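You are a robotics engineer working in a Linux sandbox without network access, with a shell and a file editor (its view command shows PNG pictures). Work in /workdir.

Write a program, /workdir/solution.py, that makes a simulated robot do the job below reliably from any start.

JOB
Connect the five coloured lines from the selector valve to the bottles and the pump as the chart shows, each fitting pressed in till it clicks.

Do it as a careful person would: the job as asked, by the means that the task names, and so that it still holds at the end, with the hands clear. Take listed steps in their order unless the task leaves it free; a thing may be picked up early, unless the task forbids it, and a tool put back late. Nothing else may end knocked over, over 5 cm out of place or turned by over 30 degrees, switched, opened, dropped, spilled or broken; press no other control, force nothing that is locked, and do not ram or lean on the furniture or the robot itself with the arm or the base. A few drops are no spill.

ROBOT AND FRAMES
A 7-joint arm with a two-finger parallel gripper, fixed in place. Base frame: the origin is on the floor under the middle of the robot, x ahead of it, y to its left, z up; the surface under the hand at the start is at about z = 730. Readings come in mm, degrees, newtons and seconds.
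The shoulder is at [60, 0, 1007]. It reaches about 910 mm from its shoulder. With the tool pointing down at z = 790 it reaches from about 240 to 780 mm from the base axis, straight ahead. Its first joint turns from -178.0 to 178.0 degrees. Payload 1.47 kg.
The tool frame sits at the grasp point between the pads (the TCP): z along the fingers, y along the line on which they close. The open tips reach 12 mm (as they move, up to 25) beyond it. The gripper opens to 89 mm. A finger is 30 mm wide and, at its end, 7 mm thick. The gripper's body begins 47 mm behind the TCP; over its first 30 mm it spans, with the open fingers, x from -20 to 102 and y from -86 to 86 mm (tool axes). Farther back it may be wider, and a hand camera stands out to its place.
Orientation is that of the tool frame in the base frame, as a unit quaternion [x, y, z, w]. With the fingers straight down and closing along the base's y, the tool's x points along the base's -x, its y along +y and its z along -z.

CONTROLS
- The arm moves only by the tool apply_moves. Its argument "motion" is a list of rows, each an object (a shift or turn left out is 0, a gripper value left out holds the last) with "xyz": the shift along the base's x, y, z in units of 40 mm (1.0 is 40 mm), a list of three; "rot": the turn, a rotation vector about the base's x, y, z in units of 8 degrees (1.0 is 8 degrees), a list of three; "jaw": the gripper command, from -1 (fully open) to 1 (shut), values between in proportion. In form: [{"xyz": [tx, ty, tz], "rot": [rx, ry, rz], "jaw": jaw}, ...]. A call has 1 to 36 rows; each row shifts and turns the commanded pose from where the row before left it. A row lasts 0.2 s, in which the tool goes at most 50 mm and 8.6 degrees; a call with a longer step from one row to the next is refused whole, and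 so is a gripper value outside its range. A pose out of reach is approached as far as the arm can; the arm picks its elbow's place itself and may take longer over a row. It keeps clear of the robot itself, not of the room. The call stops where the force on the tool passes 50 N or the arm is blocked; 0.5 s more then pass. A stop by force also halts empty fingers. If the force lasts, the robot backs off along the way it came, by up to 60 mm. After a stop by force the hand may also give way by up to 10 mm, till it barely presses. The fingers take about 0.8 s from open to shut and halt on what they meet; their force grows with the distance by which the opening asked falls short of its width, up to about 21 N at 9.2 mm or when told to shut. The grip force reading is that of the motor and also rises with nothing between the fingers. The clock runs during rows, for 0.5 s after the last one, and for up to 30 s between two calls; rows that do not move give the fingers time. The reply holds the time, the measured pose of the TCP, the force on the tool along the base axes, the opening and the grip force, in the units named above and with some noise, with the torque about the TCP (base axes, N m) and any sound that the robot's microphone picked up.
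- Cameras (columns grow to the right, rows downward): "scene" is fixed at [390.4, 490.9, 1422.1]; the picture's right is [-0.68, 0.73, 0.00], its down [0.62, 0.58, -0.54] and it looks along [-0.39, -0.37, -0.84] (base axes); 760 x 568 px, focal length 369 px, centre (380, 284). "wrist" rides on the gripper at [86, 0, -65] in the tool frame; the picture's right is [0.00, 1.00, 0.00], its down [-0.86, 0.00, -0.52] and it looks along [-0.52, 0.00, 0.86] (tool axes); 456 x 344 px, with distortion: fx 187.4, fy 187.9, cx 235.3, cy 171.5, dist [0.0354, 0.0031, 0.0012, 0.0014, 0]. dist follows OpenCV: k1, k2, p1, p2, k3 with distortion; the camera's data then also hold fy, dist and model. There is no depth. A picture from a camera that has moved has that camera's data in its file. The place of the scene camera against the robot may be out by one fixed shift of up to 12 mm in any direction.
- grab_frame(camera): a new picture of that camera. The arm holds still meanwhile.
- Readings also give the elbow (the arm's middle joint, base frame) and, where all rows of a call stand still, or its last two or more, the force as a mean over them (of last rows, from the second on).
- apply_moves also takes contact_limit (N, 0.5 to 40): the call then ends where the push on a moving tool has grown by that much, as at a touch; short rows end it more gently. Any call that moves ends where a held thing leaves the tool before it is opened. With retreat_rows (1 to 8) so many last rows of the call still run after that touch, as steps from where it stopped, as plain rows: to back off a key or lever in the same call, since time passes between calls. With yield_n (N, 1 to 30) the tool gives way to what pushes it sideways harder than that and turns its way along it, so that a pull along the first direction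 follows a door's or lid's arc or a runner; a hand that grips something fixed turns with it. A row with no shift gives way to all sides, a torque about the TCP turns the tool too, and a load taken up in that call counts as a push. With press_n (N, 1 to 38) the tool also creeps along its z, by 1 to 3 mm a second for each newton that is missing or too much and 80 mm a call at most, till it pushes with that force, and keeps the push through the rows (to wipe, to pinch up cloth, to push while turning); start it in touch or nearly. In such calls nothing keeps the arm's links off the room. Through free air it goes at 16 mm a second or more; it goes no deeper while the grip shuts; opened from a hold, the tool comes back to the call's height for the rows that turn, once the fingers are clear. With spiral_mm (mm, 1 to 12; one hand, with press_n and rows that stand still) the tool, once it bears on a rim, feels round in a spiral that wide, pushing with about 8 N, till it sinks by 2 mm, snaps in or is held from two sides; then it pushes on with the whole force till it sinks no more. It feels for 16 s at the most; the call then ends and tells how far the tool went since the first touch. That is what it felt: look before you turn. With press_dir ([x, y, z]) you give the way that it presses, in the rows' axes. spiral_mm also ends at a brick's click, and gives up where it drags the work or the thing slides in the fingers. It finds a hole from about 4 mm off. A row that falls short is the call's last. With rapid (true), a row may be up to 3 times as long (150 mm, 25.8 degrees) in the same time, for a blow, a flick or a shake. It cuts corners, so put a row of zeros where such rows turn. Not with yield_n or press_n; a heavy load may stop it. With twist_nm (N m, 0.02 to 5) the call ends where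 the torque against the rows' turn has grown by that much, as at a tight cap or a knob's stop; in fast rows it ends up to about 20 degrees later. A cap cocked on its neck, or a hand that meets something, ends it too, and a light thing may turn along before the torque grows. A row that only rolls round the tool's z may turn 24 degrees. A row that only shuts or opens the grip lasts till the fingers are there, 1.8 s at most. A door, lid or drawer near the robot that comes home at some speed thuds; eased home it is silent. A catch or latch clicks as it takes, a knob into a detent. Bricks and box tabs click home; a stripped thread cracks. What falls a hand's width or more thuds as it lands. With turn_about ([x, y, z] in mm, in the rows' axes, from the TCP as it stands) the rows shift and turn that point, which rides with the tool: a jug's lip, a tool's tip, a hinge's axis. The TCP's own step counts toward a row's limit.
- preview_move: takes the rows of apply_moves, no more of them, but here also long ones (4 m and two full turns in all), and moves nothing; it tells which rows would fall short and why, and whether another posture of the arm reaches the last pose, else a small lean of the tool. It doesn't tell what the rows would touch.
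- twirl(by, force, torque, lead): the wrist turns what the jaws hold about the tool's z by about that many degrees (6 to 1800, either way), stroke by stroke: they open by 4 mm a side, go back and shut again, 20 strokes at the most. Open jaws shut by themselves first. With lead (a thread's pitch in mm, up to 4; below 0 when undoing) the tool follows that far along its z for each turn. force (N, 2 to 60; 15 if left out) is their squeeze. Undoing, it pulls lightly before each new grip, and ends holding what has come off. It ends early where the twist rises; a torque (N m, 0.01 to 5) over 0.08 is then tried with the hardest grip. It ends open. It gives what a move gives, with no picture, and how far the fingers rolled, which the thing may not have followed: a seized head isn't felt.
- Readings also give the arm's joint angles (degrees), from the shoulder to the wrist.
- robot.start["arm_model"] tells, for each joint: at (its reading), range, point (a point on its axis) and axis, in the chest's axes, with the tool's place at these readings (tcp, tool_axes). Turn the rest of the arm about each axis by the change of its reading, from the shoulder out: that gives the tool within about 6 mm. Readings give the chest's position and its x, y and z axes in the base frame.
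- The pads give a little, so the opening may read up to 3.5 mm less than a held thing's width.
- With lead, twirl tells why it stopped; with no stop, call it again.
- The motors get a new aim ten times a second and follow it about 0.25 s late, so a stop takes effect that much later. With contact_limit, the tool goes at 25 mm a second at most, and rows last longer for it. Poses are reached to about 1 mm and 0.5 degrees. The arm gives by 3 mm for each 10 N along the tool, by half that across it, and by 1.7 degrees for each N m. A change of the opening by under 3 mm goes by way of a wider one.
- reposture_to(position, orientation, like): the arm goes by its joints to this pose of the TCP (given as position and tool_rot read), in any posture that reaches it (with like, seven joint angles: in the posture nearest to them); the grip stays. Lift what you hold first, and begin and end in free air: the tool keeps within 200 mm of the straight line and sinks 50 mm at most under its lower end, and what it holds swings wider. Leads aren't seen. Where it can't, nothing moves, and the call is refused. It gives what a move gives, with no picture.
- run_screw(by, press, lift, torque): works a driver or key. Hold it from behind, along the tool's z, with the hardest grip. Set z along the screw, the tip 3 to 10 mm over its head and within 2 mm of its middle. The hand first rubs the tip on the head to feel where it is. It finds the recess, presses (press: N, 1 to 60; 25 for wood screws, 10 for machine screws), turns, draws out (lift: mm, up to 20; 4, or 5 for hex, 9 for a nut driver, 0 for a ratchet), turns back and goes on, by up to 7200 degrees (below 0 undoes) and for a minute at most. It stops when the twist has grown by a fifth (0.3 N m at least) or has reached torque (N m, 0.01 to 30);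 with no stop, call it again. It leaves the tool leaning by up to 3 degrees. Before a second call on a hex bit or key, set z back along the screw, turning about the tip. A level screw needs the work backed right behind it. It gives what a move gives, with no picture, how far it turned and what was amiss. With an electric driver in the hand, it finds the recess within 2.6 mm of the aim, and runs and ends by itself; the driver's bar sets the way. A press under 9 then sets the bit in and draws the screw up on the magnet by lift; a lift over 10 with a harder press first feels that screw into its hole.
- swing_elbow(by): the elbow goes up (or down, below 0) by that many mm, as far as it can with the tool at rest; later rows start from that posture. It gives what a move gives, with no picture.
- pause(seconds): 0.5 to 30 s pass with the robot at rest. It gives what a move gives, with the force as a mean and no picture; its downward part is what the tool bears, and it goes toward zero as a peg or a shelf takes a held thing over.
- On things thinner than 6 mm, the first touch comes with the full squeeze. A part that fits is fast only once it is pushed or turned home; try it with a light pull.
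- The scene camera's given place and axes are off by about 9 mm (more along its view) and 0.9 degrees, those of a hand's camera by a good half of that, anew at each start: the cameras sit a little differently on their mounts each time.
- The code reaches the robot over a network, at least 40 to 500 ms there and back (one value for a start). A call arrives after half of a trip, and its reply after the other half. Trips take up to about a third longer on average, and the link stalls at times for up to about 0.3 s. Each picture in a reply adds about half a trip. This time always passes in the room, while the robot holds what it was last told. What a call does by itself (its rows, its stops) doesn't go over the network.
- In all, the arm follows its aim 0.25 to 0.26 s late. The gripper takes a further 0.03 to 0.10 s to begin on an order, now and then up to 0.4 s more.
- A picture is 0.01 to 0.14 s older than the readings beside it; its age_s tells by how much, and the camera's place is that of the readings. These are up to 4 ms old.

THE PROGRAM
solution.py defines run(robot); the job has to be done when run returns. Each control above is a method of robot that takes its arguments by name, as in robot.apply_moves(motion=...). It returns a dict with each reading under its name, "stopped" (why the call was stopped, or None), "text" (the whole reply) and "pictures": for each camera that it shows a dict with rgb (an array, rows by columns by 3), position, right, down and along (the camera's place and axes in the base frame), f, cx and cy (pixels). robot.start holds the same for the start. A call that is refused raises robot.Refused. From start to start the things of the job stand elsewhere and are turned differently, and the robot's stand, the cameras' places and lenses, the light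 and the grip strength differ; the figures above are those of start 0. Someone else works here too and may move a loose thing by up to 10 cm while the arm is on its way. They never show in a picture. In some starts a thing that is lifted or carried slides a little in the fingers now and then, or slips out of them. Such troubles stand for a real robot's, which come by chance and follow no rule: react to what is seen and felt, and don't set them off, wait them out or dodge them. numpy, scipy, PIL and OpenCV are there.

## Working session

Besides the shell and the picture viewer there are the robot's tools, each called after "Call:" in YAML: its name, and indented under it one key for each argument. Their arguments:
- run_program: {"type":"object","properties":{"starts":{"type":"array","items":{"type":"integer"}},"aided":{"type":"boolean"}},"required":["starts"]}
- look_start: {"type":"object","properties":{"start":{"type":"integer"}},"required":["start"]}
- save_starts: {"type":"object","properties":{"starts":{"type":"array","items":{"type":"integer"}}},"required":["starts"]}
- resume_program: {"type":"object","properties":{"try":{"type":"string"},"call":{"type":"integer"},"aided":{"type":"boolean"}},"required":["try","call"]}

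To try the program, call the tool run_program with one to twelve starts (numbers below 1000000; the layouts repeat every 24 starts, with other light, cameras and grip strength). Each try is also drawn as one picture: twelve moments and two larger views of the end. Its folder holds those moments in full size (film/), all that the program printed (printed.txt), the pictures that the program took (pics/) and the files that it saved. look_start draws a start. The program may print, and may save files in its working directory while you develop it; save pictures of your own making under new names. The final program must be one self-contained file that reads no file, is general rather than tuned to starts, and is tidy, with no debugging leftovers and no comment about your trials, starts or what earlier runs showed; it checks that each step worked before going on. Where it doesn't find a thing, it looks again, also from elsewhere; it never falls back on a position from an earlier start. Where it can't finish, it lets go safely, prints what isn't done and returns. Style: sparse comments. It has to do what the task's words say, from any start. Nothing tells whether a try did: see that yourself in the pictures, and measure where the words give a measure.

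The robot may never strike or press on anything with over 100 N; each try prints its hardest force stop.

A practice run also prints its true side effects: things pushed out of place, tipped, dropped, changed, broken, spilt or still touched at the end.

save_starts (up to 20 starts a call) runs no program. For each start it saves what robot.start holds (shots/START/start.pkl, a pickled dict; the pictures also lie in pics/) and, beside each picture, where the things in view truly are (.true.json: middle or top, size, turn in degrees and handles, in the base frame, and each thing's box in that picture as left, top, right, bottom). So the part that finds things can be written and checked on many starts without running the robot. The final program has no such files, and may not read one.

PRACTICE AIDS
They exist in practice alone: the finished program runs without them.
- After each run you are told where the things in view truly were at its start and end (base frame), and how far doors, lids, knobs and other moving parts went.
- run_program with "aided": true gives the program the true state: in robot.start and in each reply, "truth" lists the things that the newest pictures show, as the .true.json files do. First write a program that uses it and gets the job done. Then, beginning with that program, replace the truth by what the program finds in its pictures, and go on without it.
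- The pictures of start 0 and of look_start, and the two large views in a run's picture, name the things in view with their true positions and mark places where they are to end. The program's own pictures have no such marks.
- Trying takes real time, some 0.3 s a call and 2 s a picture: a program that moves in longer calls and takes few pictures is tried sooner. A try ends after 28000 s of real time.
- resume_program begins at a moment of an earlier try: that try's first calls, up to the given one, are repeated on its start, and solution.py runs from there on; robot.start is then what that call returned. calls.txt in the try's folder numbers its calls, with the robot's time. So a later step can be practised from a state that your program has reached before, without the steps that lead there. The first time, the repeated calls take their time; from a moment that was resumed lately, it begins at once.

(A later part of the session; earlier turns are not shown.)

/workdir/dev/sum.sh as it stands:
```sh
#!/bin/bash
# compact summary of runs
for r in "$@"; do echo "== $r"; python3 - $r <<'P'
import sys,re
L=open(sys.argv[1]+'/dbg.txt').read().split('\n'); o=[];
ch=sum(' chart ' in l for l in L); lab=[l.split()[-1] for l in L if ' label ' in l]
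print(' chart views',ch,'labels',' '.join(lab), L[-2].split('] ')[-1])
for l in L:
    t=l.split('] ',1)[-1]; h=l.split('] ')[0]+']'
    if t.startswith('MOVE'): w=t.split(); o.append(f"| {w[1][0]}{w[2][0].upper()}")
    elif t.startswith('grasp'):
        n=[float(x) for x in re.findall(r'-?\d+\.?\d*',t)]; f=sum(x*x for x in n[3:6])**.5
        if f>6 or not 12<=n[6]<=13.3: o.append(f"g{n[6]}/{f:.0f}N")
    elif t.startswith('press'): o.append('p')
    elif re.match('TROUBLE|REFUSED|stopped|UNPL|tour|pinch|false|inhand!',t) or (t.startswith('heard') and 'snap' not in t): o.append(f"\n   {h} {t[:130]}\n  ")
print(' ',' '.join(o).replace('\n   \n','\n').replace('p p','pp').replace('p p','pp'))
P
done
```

Call:
run_program:
  starts: [30,33,41,42,43,44,47,55]
  aided: true

```text
start 30: the program ran to its end; ended at 1303 s after 987 calls; force stops 0; side effects: none; picture: runs/018_start30/film.png
truly, at the start (base frame, mm): red line middle [-6.0, 476.0, 732.0]; red fitting middle [-154.0, 610.0, 736.0], turned 48.0 degrees; red fitting middle [143.0, 342.0, 736.0], turned 48.0 degrees; white line middle [79.0, 451.0, 732.0]; white fitting middle [-62.0, 592.0, 736.0], turned 45.0 degrees; white fitting middle [221.0, 311.0, 736.0], turned 45.0 degrees; yellow line middle [77.0, 513.0, 732.0]; yellow fitting middle [-59.0, 659.0, 736.0], turned 43.0 degrees; yellow fitting middle [214.0, 367.0, 736.0], turned 43.0 degrees; blue line middle [101.0, 551.0, 732.0]; blue fitting middle [-40.0, 692.0, 736.0], turned 45.0 degrees; blue fitting middle [243.0, 409.0, 736.0], turned 45.0 degrees; green line middle [138.0, 590.0, 732.0]; green fitting middle [-3.0, 731.0, 736.0], turned 45.0 degrees; green fitting middle [279.0, 448.0, 736.0], turned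 45.0 degrees; tip rack middle [534.0, 315.0, 757.0], turned -45.0 degrees
truly, at the end (base frame, mm): red line middle [216.0, 721.0, 867.0]; red fitting middle [119.0, 721.0, 850.0], turned 74.0 degrees; red fitting middle [185.0, 667.0, 800.0], turned -68.0 degrees; white line middle [286.0, 625.0, 893.0]; white fitting middle [229.0, 660.0, 800.0], turned 53.0 degrees; white fitting middle [252.0, 524.0, 841.0], turned -133.0 degrees; yellow line middle [323.0, 500.0, 860.0]; yellow fitting middle [236.0, 615.0, 800.0], turned 9.0 degrees; yellow fitting middle [318.0, 374.0, 850.0], turned -161.0 degrees; blue line middle [86.0, 731.0, 833.0]; blue fitting middle [164.0, 627.0, 800.0], turned -67.0 degrees; blue fitting middle [60.0, 781.0, 851.0], turned -84.0 degrees; green line middle [277.0, 528.0, 813.0]; green fitting middle [338.0, 489.0, 850.0], turned 49.0 degrees; green fitting middle [196.0, 595.0, 800.0], turned 151.0 degrees; line chart middle [495.0, 734.0, 863.0], turned -48.0 degrees
All five lines are connected.

start 33: the program ran to its end; ended at 1625 s after 1029 calls; force stops 0; side effects: none; picture: runs/018_start33/film.png
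truly, at the start (base frame, mm): red line middle [129.0, 424.0, 732.0]; red fitting middle [-14.0, 564.0, 736.0], turned 46.0 degrees; red fitting middle [272.0, 284.0, 736.0], turned 46.0 degrees; white line middle [155.0, 463.0, 732.0]; white fitting middle [13.0, 605.0, 736.0], turned 45.0 degrees; white fitting middle [296.0, 322.0, 736.0], turned 45.0 degrees; yellow line middle [173.0, 498.0, 732.0]; yellow fitting middle [31.0, 639.0, 736.0], turned 45.0 degrees; yellow fitting middle [314.0, 356.0, 736.0], turned 45.0 degrees; blue line middle [204.0, 516.0, 732.0]; blue fitting middle [61.0, 656.0, 736.0], turned 46.0 degrees; blue fitting middle [347.0, 377.0, 736.0], turned 46.0 degrees; green line middle [233.0, 551.0, 732.0]; green fitting middle [88.0, 689.0, 736.0], turned 46.0 degrees; green fitting middle [378.0, 414.0, 736.0], turned 46.0 degrees
truly, at the end (base frame, mm): red line middle [303.0, 647.0, 851.0]; red fitting middle [226.0, 686.0, 850.0], turned 67.0 degrees; red fitting middle [290.0, 631.0, 800.0], turned -120.0 degrees; white line middle [397.0, 585.0, 890.0]; white fitting middle [335.0, 624.0, 800.0], turned 53.0 degrees; white fitting middle [358.0, 489.0, 841.0], turned -140.0 degrees; yellow line middle [429.0, 469.0, 864.0]; yellow fitting middle [342.0, 580.0, 800.0], turned 9.0 degrees; yellow fitting middle [424.0, 339.0, 850.0], turned -167.0 degrees; blue line middle [214.0, 689.0, 825.0]; blue fitting middle [166.0, 746.0, 851.0], turned 68.0 degrees; blue fitting middle [270.0, 592.0, 800.0], turned -37.0 degrees; green line middle [378.0, 503.0, 862.0]; green fitting middle [302.0, 560.0, 800.0], turned -42.0 degrees; green fitting middle [444.0, 453.0, 850.0], turned -122.0 degrees; manifold cover middle [46.0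, 902.0, 739.0], turned -45.0 degrees
All five lines are connected.

start 41: the program ran to its end; ended at 1353 s after 1021 calls; force stops 0; side effects: none; picture: runs/018_start41/film.png
truly, at the start (base frame, mm): red line middle [258.0, 400.0, 733.0]; red fitting middle [99.0, 518.0, 736.0], turned 51.0 degrees; red fitting middle [423.0, 289.0, 736.0], turned 52.0 degrees; white line middle [217.0, 463.0, 732.0]; white fitting middle [72.0, 600.0, 736.0], turned 46.0 degrees; white fitting middle [357.0, 321.0, 736.0], turned 42.0 degrees; yellow line middle [247.0, 489.0, 732.0]; yellow fitting middle [107.0, 631.0, 736.0], turned 45.0 degrees; yellow fitting middle [388.0, 347.0, 736.0], turned 45.0 degrees; blue line middle [278.0, 515.0, 732.0]; blue fitting middle [136.0, 657.0, 736.0], turned 45.0 degrees; blue fitting middle [419.0, 374.0, 736.0], turned 45.0 degrees; green line middle [292.0, 561.0, 732.0]; green fitting middle [146.0, 698.0, 736.0], turned 47.0 degrees; green fitting middle [437.0, 424.0, 736.0], turned 47.0 degrees
truly, at the end (base frame, mm): red line middle [395.0, 673.0, 881.0]; red fitting middle [296.0, 685.0, 850.0], turned 68.0 degrees; red fitting middle [361.0, 632.0, 800.0], turned -120.0 degrees; white line middle [405.0, 592.0, 844.0]; white fitting middle [405.0, 624.0, 800.0], turned 24.0 degrees; white fitting middle [428.0, 490.0, 841.0], turned -141.0 degrees; yellow line middle [438.0, 451.0, 827.0]; yellow fitting middle [412.0, 580.0, 800.0], turned 53.0 degrees; yellow fitting middle [494.0, 338.0, 851.0], turned -75.0 degrees; blue line middle [291.0, 669.0, 818.0]; blue fitting middle [237.0, 746.0, 850.0], turned 67.0 degrees; blue fitting middle [341.0, 592.0, 800.0], turned -83.0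 degrees; green line middle [459.0, 493.0, 823.0]; green fitting middle [515.0, 454.0, 850.0], turned 67.0 degrees; green fitting middle [372.0, 560.0, 800.0], turned 137.0 degrees; manifold cover middle [117.0, 902.0, 739.0], turned -45.0 degrees
All five lines are connected.

start 42: the program ran to its end; ended at 1320 s after 1047 calls; force stops 0; side effects: none; picture: runs/018_start42/film.png
truly, at the start (base frame, mm): red line middle [99.0, 486.0, 733.0]; red fitting middle [-60.0, 602.0, 736.0], turned 56.0 degrees; red fitting middle [217.0, 333.0, 736.0], turned 28.0 degrees; white line middle [142.0, 425.0, 732.0]; white fitting middle [-16.0, 545.0, 736.0], turned 50.0 degrees; white fitting middle [288.0, 294.0, 736.0], turned 37.0 degrees; yellow line middle [153.0, 508.0, 732.0]; yellow fitting middle [18.0, 656.0, 736.0], turned 43.0 degrees; yellow fitting middle [288.0, 361.0, 736.0], turned 43.0 degrees; blue line middle [172.0, 551.0, 732.0]; blue fitting middle [30.0, 692.0, 736.0], turned 45.0 degrees; blue fitting middle [313.0, 409.0, 736.0], turned 45.0 degrees; green line middle [193.0, 591.0, 732.0]; green fitting middle [52.0, 732.0, 736.0], turned 45.0 degrees; green fitting middle [334.0, 449.0, 736.0], turned 45.0 degrees
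truly, at the end (base frame, mm): red line middle [290.0, 708.0, 874.0]; red fitting middle [190.0, 721.0, 850.0], turned 67.0 degrees; red fitting middle [255.0, 667.0, 800.0], turned -112.0 degrees; white line middle [370.0, 620.0, 873.0]; white fitting middle [300.0, 660.0, 800.0], turned 22.0 degrees; white fitting middle [322.0, 524.0, 841.0], turned -130.0 degrees; yellow line middle [394.0, 506.0, 859.0]; yellow fitting middle [306.0, 615.0, 800.0], turned 54.0 degrees; yellow fitting middle [389.0, 374.0, 850.0], turned -160.0 degrees; blue line middle [176.0, 732.0, 829.0]; blue fitting middle [235.0, 627.0, 800.0], turned -165.0 degrees; blue fitting middle [131.0, 781.0, 850.0], turned -111.0 degrees; green line middle [356.0, 526.0, 825.0]; green fitting middle [409.0, 489.0, 850.0], turned 47.0 degrees; green fitting middle [266.0, 595.0, 800.0], turned 98.0 degrees; line chart middle [520.0, 698.0, 863.0], turned -51.0 degrees
All five lines are connected.

start 43: the program ran to its end; ended at 1606 s after 974 calls; force stops 0; side effects: none; picture: runs/018_start43/film.png
truly, at the start (base frame, mm): red line middle [206.0, 280.0, 732.0]; red fitting middle [341.0, 132.0, 736.0], turned 42.0 degrees; white line middle [162.0, 366.0, 732.0]; white fitting middle [304.0, 224.0, 736.0], turned 45.0 degrees; yellow line middle [210.0, 378.0, 732.0]; yellow fitting middle [331.0, 221.0, 736.0], turned 30.0 degrees; blue line middle [278.0, 351.0, 732.0]; blue fitting middle [398.0, 190.0, 736.0], turned 33.0 degrees; green line middle [276.0, 438.0, 732.0]; green fitting middle [405.0, 285.0, 736.0], turned 40.0 degrees; line chart middle [552.0, 541.0, 863.0], turned -58.0 degrees
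truly, at the end (base frame, mm): red line middle [338.0, 539.0, 853.0]; red fitting middle [261.0, 579.0, 850.0], turned 61.0 degrees; red fitting middle [326.0, 525.0, 800.0], turned -156.0 degrees; white line middle [372.0, 446.0, 825.0]; white fitting middle [370.0, 518.0, 800.0], turned 2.0 degrees; yellow line middle [442.0, 373.0, 899.0]; yellow fitting middle [459.0, 233.0, 850.0], turned 103.0 degrees; yellow fitting middle [377.0, 474.0, 800.0], turned 165.0 degrees; blue line middle [254.0, 572.0, 817.0]; blue fitting middle [201.0, 640.0, 850.0], turned 68.0 degrees; blue fitting middle [306.0, 485.0, 800.0], turned -102.0 degrees; green line middle [429.0, 365.0, 833.0]; green fitting middle [337.0, 454.0, 800.0], turned -119.0 degrees; green fitting middle [479.0, 347.0, 851.0], turned -135.0 degrees; manifold cover middle [81.0, 795.0, 739.0], turned -45.0 degrees; stopcock middle [205.0, 838.0, 753.0], turned -45.0 degrees
All five lines are connected.

start 44: the program ran to its end; ended at 1743 s after 1058 calls; force stops 0; side effects: none; picture: runs/018_start44/film.png
truly, at the start (base frame, mm): red line middle [103.0, 443.0, 732.0]; red fitting middle [-42.0, 581.0, 736.0], turned 46.0 degrees; red fitting middle [248.0, 305.0, 736.0], turned 46.0 degrees; white line middle [156.0, 462.0, 732.0]; white fitting middle [15.0, 603.0, 736.0], turned 45.0 degrees; white fitting middle [295.0, 320.0, 736.0], turned 44.0 degrees; yellow line middle [200.0, 419.0, 734.0]; yellow fitting middle [85.0, 581.0, 736.0], turned -144.0 degrees; yellow fitting middle [324.0, 262.0, 736.0], turned 38.0 degrees; blue line middle [200.0, 499.0, 732.0]; blue fitting middle [61.0, 643.0, 736.0], turned 44.0 degrees; blue fitting middle [338.0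, 355.0, 736.0], turned 44.0 degrees; green line middle [232.0, 549.0, 732.0]; green fitting middle [83.0, 682.0, 736.0], turned 48.0 degrees; green fitting middle [382.0, 417.0, 736.0], turned 48.0 degrees
truly, at the end (base frame, mm): red line middle [323.0, 681.0, 872.0]; red fitting middle [226.0, 685.0, 850.0], turned 68.0 degrees; red fitting middle [290.0, 631.0, 800.0], turned -78.0 degrees; white line middle [400.0, 580.0, 890.0]; white fitting middle [335.0, 625.0, 800.0], turned 9.0 degrees; white fitting middle [358.0, 489.0, 840.0], turned -140.0 degrees; yellow line middle [424.0, 468.0, 868.0]; yellow fitting middle [342.0, 580.0, 800.0], turned -36.0 degrees; yellow fitting middle [424.0, 339.0, 850.0], turned -123.0 degrees; blue line middle [216.0, 683.0, 821.0]; blue fitting middle [166.0, 746.0, 850.0], turned 67.0 degrees; blue fitting middle [270.0, 592.0, 800.0], turned -80.0 degrees; green line middle [391.0, 490.0, 823.0]; green fitting middle [444.0, 454.0, 850.0], turned 62.0 degrees; green fitting middle [302.0, 560.0, 800.0], turned 93.0 degrees; manifold cover middle [46.0, 902.0, 739.0], turned -45.0 degrees
All five lines are connected.

start 47: the program ran to its end; ended at 1346 s after 1014 calls; force stops 0; side effects: none; picture: runs/018_start47/film.png
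truly, at the start (base frame, mm): red line middle [158.0, 440.0, 734.0]; red fitting middle [-8.0, 548.0, 736.0], turned 51.0 degrees; red fitting middle [326.0, 333.0, 736.0], turned 54.0 degrees; white line middle [108.0, 467.0, 732.0]; white fitting middle [-29.0, 613.0, 736.0], turned 45.0 degrees; white fitting middle [243.0, 320.0, 736.0], turned 43.0 degrees; yellow line middle [165.0, 441.0, 732.0]; yellow fitting middle [48.0, 603.0, 736.0], turned 38.0 degrees; yellow fitting middle [288.0, 283.0, 736.0], turned 42.0 degrees; blue line middle [148.0, 532.0, 732.0]; blue fitting middle [279.0, 380.0, 736.0], turned 41.0 degrees; green line middle [183.0, 573.0, 732.0]; green fitting middle [46.0, 718.0, 736.0], turned 43.0 degrees; green fitting middle [320.0, 427.0, 736.0], turned 43.0 degrees
truly, at the end (base frame, mm): red line middle [289.0, 712.0, 869.0]; red fitting middle [190.0, 720.0, 850.0], turned 69.0 degrees; red fitting middle [255.0, 667.0, 800.0], turned -112.0 degrees; white line middle [353.0, 635.0, 868.0]; white fitting middle [300.0, 660.0, 800.0], turned 24.0 degrees; white fitting middle [322.0, 524.0, 840.0], turned -133.0 degrees; yellow line middle [392.0, 506.0, 870.0]; yellow fitting middle [306.0, 616.0, 800.0], turned 9.0 degrees; yellow fitting middle [388.0, 374.0, 850.0], turned -161.0 degrees; blue line middle [188.0, 701.0, 822.0]; blue fitting middle [130.0, 781.0, 850.0], turned 69.0 degrees; blue fitting middle [235.0, 627.0, 800.0], turned -119.0 degrees; green line middle [351.0, 543.0, 860.0]; green fitting middle [266.0, 595.0, 800.0], turned 10.0 degrees; green fitting middle [409.0, 489.0, 850.0], turned -119.0 degrees; line chart middle [577.0, 695.0, 863.0], turned -38.0 degrees
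All five lines are connected.

start 55: the program ran to its end; ended at 1749 s after 1113 calls; force stops 0; side effects: none; picture: runs/018_start55/film.png
truly, at the start (base frame, mm): red line middle [115.0, 421.0, 732.0]; red fitting middle [-20.0, 568.0, 736.0], turned 43.0 degrees; red fitting middle [251.0, 274.0, 736.0], turned 43.0 degrees; white line middle [120.0, 483.0, 732.0]; white fitting middle [-21.0, 625.0, 736.0], turned 45.0 degrees; white fitting middle [262.0, 342.0, 736.0], turned 45.0 degrees; yellow line middle [146.0, 525.0, 732.0]; yellow fitting middle [3.0, 666.0, 736.0], turned 45.0 degrees; yellow fitting middle [288.0, 384.0, 736.0], turned 45.0 degrees; blue line middle [172.0, 551.0, 732.0]; blue fitting middle [30.0, 692.0, 736.0], turned 45.0 degrees; blue fitting middle [313.0, 409.0, 736.0], turned 45.0 degrees; green line middle [214.0, 584.0, 732.0]; green fitting middle [76.0, 729.0, 736.0], turned 44.0 degrees; green fitting middle [353.0, 440.0, 736.0], turned 44.0 degrees
truly, at the end (base frame, mm): red line middle [266.0, 686.0, 853.0]; red fitting middle [190.0, 721.0, 850.0], turned 68.0 degrees; red fitting middle [255.0, 667.0, 800.0], turned -112.0 degrees; white line middle [362.0, 619.0, 890.0]; white fitting middle [299.0, 660.0, 800.0], turned 11.0 degrees; white fitting middle [322.0, 524.0, 841.0], turned -132.0 degrees; yellow line middle [347.0, 489.0, 830.0]; yellow fitting middle [306.0, 616.0, 800.0], turned 53.0 degrees; yellow fitting middle [388.0, 374.0, 850.0], turned -161.0 degrees; blue line middle [181.0, 717.0, 817.0]; blue fitting middle [131.0, 781.0, 850.0], turned 68.0 degrees; blue fitting middle [234.0, 627.0, 800.0], turned -73.0 degrees; green line middle [349.0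, 526.0, 821.0]; green fitting middle [408.0, 489.0, 850.0], turned 61.0 degrees; green fitting middle [266.0, 595.0, 800.0], turned 144.0 degrees; line chart middle [550.0, 717.0, 863.0], turned -31.0 degrees
All five lines are connected.
```

```bash
cd /workdir; cp -r src /tmp/src018; sed -i "s/    elif re.match('TROUBLE/    elif t.startswith('tour') and ' 420, ' in t: pass\n    elif re.match('TROUBLE/" dev/sum.sh; dev/sum.sh runs/018_start* | cut -c1-170; python3 dev/tow.py 'runs/018*' | cut -c1-130
```

```text
== runs/018_start30
 chart views 1 labels 0.88 0.89 0.96 0.92 0.9 real time 1638 cpu 93
  | yB p | y4 g12.4/7N pp | wP p | w3 p | rB p | r2 p | bB p | b1 p | gB p | g5 p
== runs/018_start33
 chart views 1 labels 0.93 0.86 0.98 0.95 0.93 real time 1813 cpu 95
  | yB p | y4 p | wP p | w3 p | rB p | r2 p | bB p | b1 p | gB p | g5 p
== runs/018_start41
 chart views 1 labels 0.89 0.91 0.98 0.89 0.87 real time 1716 cpu 88
  | yB pppp 
   [198 256s v21] tour (array([324.41, 332.57, 730.  ]), 360, np.float64(44.79104415637414), 20) the arm has no way there
   [198 256s v21] tour (array([225.83, 446.07, 730.  ]), 385, np.float64(44.79104415637414), 5) the arm has no way there
   [198 256s v21] tour (array([113.06, 545.48, 730.  ]), 360, np.float64(44.79104415637414), 20) the arm has no way there
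   | y4 p | rB p | r2 p | wP p | w3 p | bB p | b1 p | gB p | g5 p
== runs/018_start42
 chart views 1 labels 0.82 0.83 0.96 0.85 0.83 real time 1645 cpu 94
  | yB p | y4 p | rB p | r2 p | wP pppp | w3 p | bB p | b1 p | gB p | g5 p
== runs/018_start43
 chart views 2 labels 0.89 0.85 0.97 0.91 0.87 real time 1844 cpu 93
  | yB p 
   [175 271s v21] tour (array([290.61, 226.24, 730.  ]), 360, np.float64(45.10216969638685), 20) the arm has no way there
   [175 271s v21] tour (array([191.41, 339.2 , 730.  ]), 385, np.float64(45.10216969638685), 5) the arm has no way there
   [175 271s v21] tour (array([ 78.1, 438. , 730. ]), 360, np.float64(45.10216969638685), 20) the arm has no way there
   | y4 p | wP p | w3 p | rB p | r2 p | bB p | b1 p | gB p | g5 p
== runs/018_start44
 chart views 1 labels 0.93 0.9 0.95 0.95 0.93 real time 1842 cpu 95
  | yB pppp | y4 p | wP p | w3 g12.9/7N p | rB p | r2 p | bB p | b1 p | gB p | g5 pppp
== runs/018_start47
 chart views 1 labels 0.9 0.88 0.96 0.95 0.91 real time 1669 cpu 97
  | rB p | r2 p | yB p | y4 p | wP p | w3 p | bB p | b1 p | gB p | g5 p
== runs/018_start55
 chart views 1 labels 0.9 0.87 0.98 0.92 0.91 real time 1876 cpu 99
  | yB p | y4 ppp | wP p | w3 p | rB p | r2 p | bB p | b1 ppp 
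   [902 1433s v79] pinch 7 61 [117.23 682.52 755.2 ] [-24.13   0.     0.  ] 3.0 [ 0.02 -0.01 -0.02] False
   | gB p | g5 p
[ 27.52 349.17 177.55  93.27] 16720.98477073783
30 bb from [-129. -189.] via [-110, 105, 220] pred [-211, 41] real [-215.   83.] fit [-204.   41.]
30 gb from [-76. 211.] via [-180, -175, 220] pred [-214, -19] real [-232. -146.] fit [-225.  -51.]
33 gb from [ -82. -178.] via [-145, -175, 220] pred [-210, -18] real [-163.   40.] fit [-227.  -48.]
41 yb from [-170. -183.] via [-250, -280, 150] pred [-167, -49] real [-162.  -30.] fit [-182.  -64.]
41 bb from [-130.  210.] via [-215, 175, 220] pred [-198, 37] real [-184.  -12.] fit [-197.   30.]
41 gb from [-94. 232.] via [-145, -175, 220] pred [-211, -28] real [-235.  -61.] fit [-229.  -52.]
42 bb from [-130. -184.] via [-110, 105, 220] pred [-204, 33] real [-219.  111.] fit [-205.   42.]
42 gb from [-85. 226.] via [-180, -175, 220] pred [-213, -21] real [-235. -116.] fit [-229.  -52.]
43 yb from [-173.  212.] via [-180, -210, 220] pred [-183, -50] real [-226.  -34.] fit [-227.  -70.]
43 bb from [-119.  142.] via [-320, 210, 220] pred [-199, 26] real [-205.   31.] fit [-177.    9.]
43 gb from [-102. -188.] via [-250, -210, 220] pred [-207, -15] real [-289. -184.] fit [-217.  -35.]
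44 gb from [-99. 218.] via [-145, -175, 220] pred [-212, -21] real [-235. -121.] fit [-228.  -52.]
47 bb from [-142.  217.] via [-320, 210, 220] pred [-200, 29] real [-206.   23.] fit [-174.    9.]
47 gb from [-113. -178.] via [-110, -175, 220] pred [-207, -15] real [-204.    8.] fit [-227.  -49.]
55 gb from [-233.  142.] via [-180, -175, 220] pred [-217, -24] real [-271. -139.] fit [-231.  -52.]
40
```

```bash
cd /workdir && ls && wc -l src/*.py dev/*.py && cat build.sh && cat src/10_geom.py src/20_arm.py
```

```text
build.sh
dev
pics
runs
shots
solution.py
src
start0
v
   157 src/10_geom.py
   183 src/20_arm.py
   146 src/30_view.py
   103 src/40_ports.py
    92 src/50_read.py
   201 src/60_lines.py
   118 src/70_bench.py
   188 src/75_plan.py
   157 src/80_hand.py
   115 src/90_run.py
    70 dev/ba0.py
    45 dev/base.py
     9 dev/ed.py
    18 dev/fake.py
    12 dev/hand.py
    10 dev/held.py
    54 dev/hooks.py
    26 dev/kin.py
    18 dev/mont.py
    42 dev/off.py
   150 dev/old_hand.py
    42 dev/old_run.py
    28 dev/rp.py
    13 dev/sel.py
    16 dev/survey_run.py
     4 dev/t.py
    17 dev/t2.py
    39 dev/tow.py
    25 dev/tp.py
    14 dev/tri.py
    25 dev/tv.py
     9 dev/valves.py
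  2146 total
#!/bin/bash
cd /workdir; cat src/*.py dev/hooks.py > solution.py
"""Plugs the coloured lines into the selector valve, the bottles and the pump as the chart shows.

Lengths are in mm and angles in degrees, in the robot's base frame.
"""
import itertools
from contextlib import suppress
from dataclasses import dataclass

import cv2
import numpy as np
from scipy.ndimage import map_coordinates
from scipy.optimize import least_squares, linear_sum_assignment
from scipy.spatial import KDTree
from scipy.spatial.transform import Rotation

TABLE = 730.0
UP = np.array([0.0, 0.0, 1.0])

# Ports: height over the table; the valve's ports lie on a circle.
PORT_HEIGHT = {"valve": 60.0, "pump": 100.0, "bottle": 110.0}
PORT_CIRCLE = 38.0

# Labels: how far behind its port each lies, and its width.
LABEL = {"pump": (41.5, 54.0), "bottle": (-17.0, 37.0)}

# Fittings: lengths of nose, body and cone, and radii.
NOSE, BODY, CONE = 10.0, 22.0, 8.0
NOSE_R, BODY_R, TUBE_R = 2.5, 6.5, 2.0

# A tube runs straight for STUB from a fitting's middle. From there it drags the other fitting
# along when that is farther than TAUT, and pushes it away when it is nearer than SLACK.
TUBE, STUB, TAUT, SLACK = 360.0, 65.0, 330.0, 235.0
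GIVE = 10.0
PAINT = {"red": (205, 72, 68), "yellow": (230, 193, 60), "green": (66, 152, 92), "blue": (64, 102, 192)}
COLOURS = [*PAINT, "white"]

# Tracing a tube: the step, and what a hidden stretch counts for.
STRIDE, UNSEEN = 6.0, 0.12

# Fingers, nearly shut: reach beyond the TCP and half width.
FINGER_TIP, FINGER_HALF = 25.0, 14.5
WIDE, AJAR = 89.0, 23.0

# Grips: how far the fingers lean from square to a fitting, and roll about it.
# At a low port only a good lean keeps the hand off the table.
LOW_GRIPS = [(20, 0), (15, 0), (15, 3), (15, -3)]
HIGH_GRIPS = [(16, 0), (10, 0), (4, 0), (10, 6), (10, -6), (4, 6), (4, -6), (6, 10), (6, -10)]


class Trouble(Exception):
    """A step did not work."""


def unit(v):
    return v / np.linalg.norm(v, axis=-1, keepdims=True)


def heading(angle):
    return np.stack([np.cos(np.radians(angle)), np.sin(np.radians(angle)), np.zeros_like(angle, float)], -1)


def bearing(v):
    return np.degrees(np.arctan2(v[..., 1], v[..., 0]))


def wrap(angle):
    return (angle + 180.0) % 360.0 - 180.0


def at_height(p, z):
    return p * (1, 1, 0) + z * UP


def apart(p, q):
    return np.linalg.norm((p - q)[..., :2], axis=-1)


def turn(vector):
    return Rotation.from_rotvec(vector, degrees=True).as_matrix()


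def tool_axes(yaw, pitch, roll=0.0):
    """Fingers down and camera toward yaw; pitch swings the fingers up that way, roll sideways."""
    ahead = heading(yaw)
    side = np.cross(ahead, UP)
    return turn(ahead * roll) @ turn(side * pitch) @ np.column_stack([ahead, side, -UP])


def waypoints(stops, step, swing):
    """Poses (position, stance) after the first stop, at most so many mm and degrees apart."""
    poses = []
    for (p, s), (q, t) in zip(stops, stops[1:]):
        s, t = np.array(s, float), np.array(t, float)
        count = int(max(np.linalg.norm(q - p) / step, np.linalg.norm(t - s) / swing)) + 1
        poses += [(p + (q - p) * k / count, s + (t - s) * k / count) for k in range(1, count + 1)]
    return poses


@dataclass
class Block:
    """An upright obstacle: a rectangle grown by a radius."""
    centre: np.ndarray
    top: float
    radius: float = 0.0
    half: tuple = (0.0, 0.0)
    yaw: float = 0.0

    def beside(self, points):
        axes = np.column_stack([heading(self.yaw), heading(self.yaw + 90)])
        out = np.abs((points - self.centre) @ axes) - self.half
        return np.linalg.norm(np.maximum(out, 0), axis=-1) + np.minimum(out.max(-1), 0) - self.radius

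    def corners(self):
        rim = [self.centre + self.radius * heading(self.yaw + a) + turn(self.yaw * UP) @ (np.sign(heading(a)) * (*self.half, 0))
               for a in range(15, 360, 30)]
        return np.array([at_height(p, z) for p in rim for z in (TABLE, self.top)])

    def distance(self, points):
        side, above = self.beside(points), points[..., 2] - self.top
        return np.hypot(np.maximum(side, 0), np.maximum(above, 0)) + np.minimum(np.maximum(side, above), 0)


class Cloud:
    """Points on hanging tubes as an obstacle, which gives way a little."""

    def __init__(self, points):
        self.tree, self.flat = KDTree(points), KDTree(points[:, :2])

    def beside(self, points):
        return self.flat.query(points[..., :2])[0] + GIVE

    def distance(self, points):
        return self.tree.query(points)[0] + GIVE


def finger_balls(gap):
    return np.array([(x, s * (gap / 2 + 4), z, r) for s in (-1, 1) for x in (-10, 0, 10)
                     for z, r in ((20, 4.5), (10, 5.5), (0, 6))])


def hand_balls(gap):
    """Spheres (x, y, z, radius) in the tool frame that cover the hand behind its fingertips."""
    balls = [(89, 0, -82, 21), (58, 0, -104, 8), (0, 0, -175, 42), (0, 0, -215, 40), (0, 0, -255, 40)]
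    for s in (-1, 1):
        balls += [(x, s * (gap / 2 + y), z, 8) for x in (-7, 7) for y, z in ((5, -12), (10, -28))]
        balls += [(0, s * (gap / 2 + 24), -33, 9), (0, s * (gap / 2 + 39), -45, 10)]
        balls += [(-46, 8 * s, z, 12) for z in (-91, -109)]
        for x, y, z in ((10, 38, -58), (15, 37, -85), (19, 35, -112), (22, 32, -140)):
            balls += [(s * x, k * y, z, 13) for k in (-1, -0.5, 0, 0.5, 1)]
    return np.array(balls, float)


def clearance(blocks, balls, position, axes):
    centres = position + balls[:, :3] @ axes.T
    return min((float((b.distance(centres) - balls[:, 3]).min()) for b in blocks), default=np.inf)


class Kinematics:
    """The arm's joints, for choosing postures that keep off the joint limits and the bench."""

    def __init__(self, start):
        model, chest = start["arm_model"], np.array(start["chest position"])
        self.home = np.array(model["at"])
        self.low, self.high = np.array(model["range"], float).T
        self.points = np.array(model["point"]) + chest
        self.axes = np.array([unit(a) for a in model["axis"]])
        self.tcp = np.array(model["tcp"]) + chest
        self.tool = Rotation.from_quat(start["tool_rot"]).as_matrix()
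        self.shoulder = self.points[0]
        self.seeds = np.random.default_rng(0).uniform(
            [-30, -20, -35, 70, -100, -90, -170], [30, 60, 35, 160, 100, 110, 170], (120, 7))

    def forward(self, joints):
        rot, shift = np.tile(np.eye(3), (len(joints), 1, 1)), np.zeros((len(joints), 3))
        points, axes = [], []
        for j in range(7):
            points.append(rot @ self.points[j] + shift)
            axes.append(rot @ self.axes[j])
            rot = rot @ turn(np.outer(joints[:, j] - self.home[j], self.axes[j]))
            shift = points[-1] - rot @ self.points[j]
        return rot @ self.tcp + shift, rot @ self.tool, np.stack(points, 1), np.stack(axes, 1)

    def postures(self, position, axes, blocks, leeway=0):
        """Usable postures for a pose of the tool, and a cost for each."""
        joints = self.seeds.copy()
        joints[:, 0] += bearing(position - self.shoulder)
        for _ in range(22):
            tcp, tool, points, hinges = self.forward(joints)
            twist = Rotation.from_matrix(axes @ tool.transpose(0, 2, 1)).as_rotvec()
            error = np.hstack([(position - tcp) / 300, twist])
            jac = np.concatenate([np.cross(hinges, tcp[:, None] - points) / 300, hinges], 2)
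            step = jac @ np.linalg.solve(jac.transpose(0, 2, 1) @ jac + 1e-3 * np.eye(6), error[..., None])
            step = np.degrees(step[..., 0])
            step /= np.maximum(1, np.abs(step).max(1, keepdims=True) / 25)
            joints = np.clip(joints + step, self.low + 4, self.high - 4)
        elbow, wrist = points[:, 3], points[:, 5]
        forearm = wrist[:, None] + np.linspace(0, 1, 7)[:, None] * (elbow - wrist)[:, None]
        room = np.min([forearm[..., 2] - TABLE] + [b.distance(forearm) for b in blocks], axis=(0, 2)) - 55
        margin = np.minimum(joints - self.low, self.high - joints)
        ahead, raised = (elbow - self.shoulder)[:, 0], (elbow - self.shoulder)[:, 2]
        inside_out = np.maximum(0, np.abs(joints[:, 4]) - 60) * (joints[:, 5] < 0)
        cost = ((np.maximum(0, 22 - margin) ** 2).sum(1) * 4 + np.maximum(0, 50 - room) ** 2
                + np.maximum(0, -20 - ahead) ** 2 + joints[:, 2] ** 2 * 0.2 + inside_out ** 2 * 2
                + np.maximum(0, joints[:, 3] - 148) ** 2 + np.maximum(0, -joints[:, 5]))
        # The stand's mast rises behind the shoulder, so the elbow stays ahead of it.
        good = (np.linalg.norm(error, axis=1) < 2e-3) & (room > 15) & (raised > 70) & (ahead > -70)
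        good &= (inside_out < 10 + leeway) & (np.abs(joints[:, 2]) < 40 + leeway / 3)
        return joints[good], cost[good]

    def plan(self, starts, poses, blocks, leeway=0):
        """The smoothest chain of postures from one of these through the poses; empty if there is none."""
        layer, total, history = np.array(starts), np.zeros(len(starts)), []
        for position, axes in poses:
            options, cost = self.postures(position, axes, blocks, leeway)
            if not len(options) or not np.isfinite(total).any():
                return []
            step = options[:, None] - layer[None]
            through = total + (step ** 2).sum(2) + np.where(np.abs(step).max(2) > 50, np.inf, 0)
            history.append((options, through.argmin(1)))
            layer, total = options, through.min(1) + cost
        index, chain = total.argmin(), []
        for options, parent in reversed(history):
            chain.append(options[index])
            index = parent[index]
        return chain[::-1] if np.isfinite(total.min()) else []


class Arm:
    """Moves the robot and keeps its latest readings. A stance is (yaw, pitch, roll) of the tool."""

    def __init__(self, robot):
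        self.robot = robot
        self.kinematics = Kinematics(robot.start)
        self.blocks = []
        self.sounds = ""
        self.note(robot.start)
        self.stance = np.array([self.natural(bearing(self.axes[:, 0]), self.position), 0.0, 0.0])

    def note(self, reply):
        self.position = np.array(reply["position"], float)
        self.axes = Rotation.from_quat(reply["tool_rot"]).as_matrix()
        self.force = np.array(reply.get("mean force", reply["wrist_force"]), float)
        self.joints = np.array(reply["joint angles"], float)
        self.opening = reply["opening"]
        self.sounds += str(reply.get("heard", ""))
        return reply["stopped"]

    def outward(self, position):
        return bearing(position - self.kinematics.shoulder)

    def natural(self, yaw, position):
        """The same yaw, within half a turn of the arm's own direction."""
        return self.outward(position) + wrap(yaw - self.outward(position))

    def shift(self, *steps, rest=3, **options):
        rows = [{"xyz": [float(c) / 40 for c in step]} for step in list(steps) + [np.zeros(3)] * rest]
        return self.note(self.robot.apply_moves(motion=rows, **options))

    def glide(self, position, stance=None, pace=20.0, **options):
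        """A short straight move."""
        stance = self.stance if stance is None else np.array(stance, float)
        way = position - self.position
        twist = Rotation.from_matrix(tool_axes(*stance) @ self.axes.T).as_rotvec(degrees=True)
        count = int(min(33, max(np.linalg.norm(way) / pace, np.linalg.norm(twist) / 6) + 1))
        row = {"xyz": (way / count / 40).tolist(), "rot": (twist / count / 8).tolist()}
        self.stance = stance
        return self.note(self.robot.apply_moves(motion=[row] * count + [{"xyz": [0, 0, 0]}] * 3, **options))

    def settle_at(self, position, stance=None):
        self.glide(position, stance, pace=10)
        for _ in range(3):
            if np.linalg.norm(position - self.position) > 0.6:
                self.shift(0.6 * (position - self.position))

    def jaws(self, gap):
        self.note(self.robot.apply_moves(motion=[{"jaw": 1 - 2 * gap / WIDE}]))

    def postures(self, position, stance):
        return self.kinematics.postures(position, tool_axes(*stance), self.blocks)[0]

    def can_pass(self, stops):
        poses = [(p, tool_axes(*s)) for p, s in waypoints(stops, 90, 20)]
        return bool(self.kinematics.plan(self.postures(*stops[0]), poses, self.blocks))

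    def route(self, stops, later=()):
        """Legs from here through stops, each (position, stance), in postures that also suit the later stops."""
        here = [(self.position, self.stance)]
        poses = waypoints(here + list(stops) + list(later), 90, 20)
        chain = self.kinematics.plan([self.joints], [(p, tool_axes(*s)) for p, s in poses], self.blocks, 15)
        return [(p, s, q) for (p, s), q in zip(waypoints(here + list(stops), 90, 20), chain)]

    def leg(self, position, stance, joints):
        """True if the hand gets there unhindered."""
        quaternion = Rotation.from_matrix(tool_axes(*stance)).as_quat()
        try:
            stopped = self.note(self.robot.reposture_to(
                position=position.tolist(), orientation=quaternion.tolist(), like=joints.tolist()))
            self.stance = stance
        except self.robot.Refused:
            stopped = self.glide(position, stance)
        return not stopped and np.linalg.norm(self.force) < 7 and np.linalg.norm(position - self.position) < 15

    def follow(self, legs, holding=False):
        """Goes along the legs, and all the way back if the hand is held up."""
        if not legs:
            raise Trouble("the arm has no way there")
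        trail = [(self.position, self.stance, self.joints)]
        for leg in legs:
            if not self.leg(*leg):
                all(self.leg(*earlier) for earlier in reversed(trail))
                raise Trouble("the hand was held up on its way")
            if holding and self.opening < BODY_R:
                raise Trouble("the fitting slipped out of the fingers")
            trail.append(leg)

    def bridges(self, start, end):
        """Stops to put between two others, so that the wrist passes through straight in the arm's own plane."""
        yield []
        for steepest, shares in itertools.product((90, 58), ((0.3, 0.75), (0.02, 0.5), (0.5, 0.98))):
            points = [start[0] + (end[0] - start[0]) * share for share in shares]
            yield [(p, np.array([self.outward(p), min(stop[1][1], steepest), 0.0])) for p, stop in zip(points, (start, end))]

    def way_to(self, position, stance, later=()):
        """Legs that take the hand there, over everything on the bench."""
        goal = (position, np.array([self.natural(stance[0], position), stance[1], stance[2]]))
        if not self.postures(*goal).size:
            return []
        up, over = [(at_height(p, max(p[2], TABLE + 190)), s) for p, s in ((self.position, self.stance), goal)]
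        rise = [up] if up[0][2] > self.position[2] + 5 else []
        sink = [over, goal] if over[0][2] > position[2] else [goal]
        return next(filter(None, (self.route(rise + bridge + sink, later) for bridge in self.bridges(up, over))), [])

    def straighten(self):
        self.glide(at_height(self.position, max(self.position[2], TABLE + 250)))
        self.glide(self.position, (self.outward(self.position), 0, 0))

    def travel(self, position, stance):
        self.follow(self.way_to(position, stance))
```

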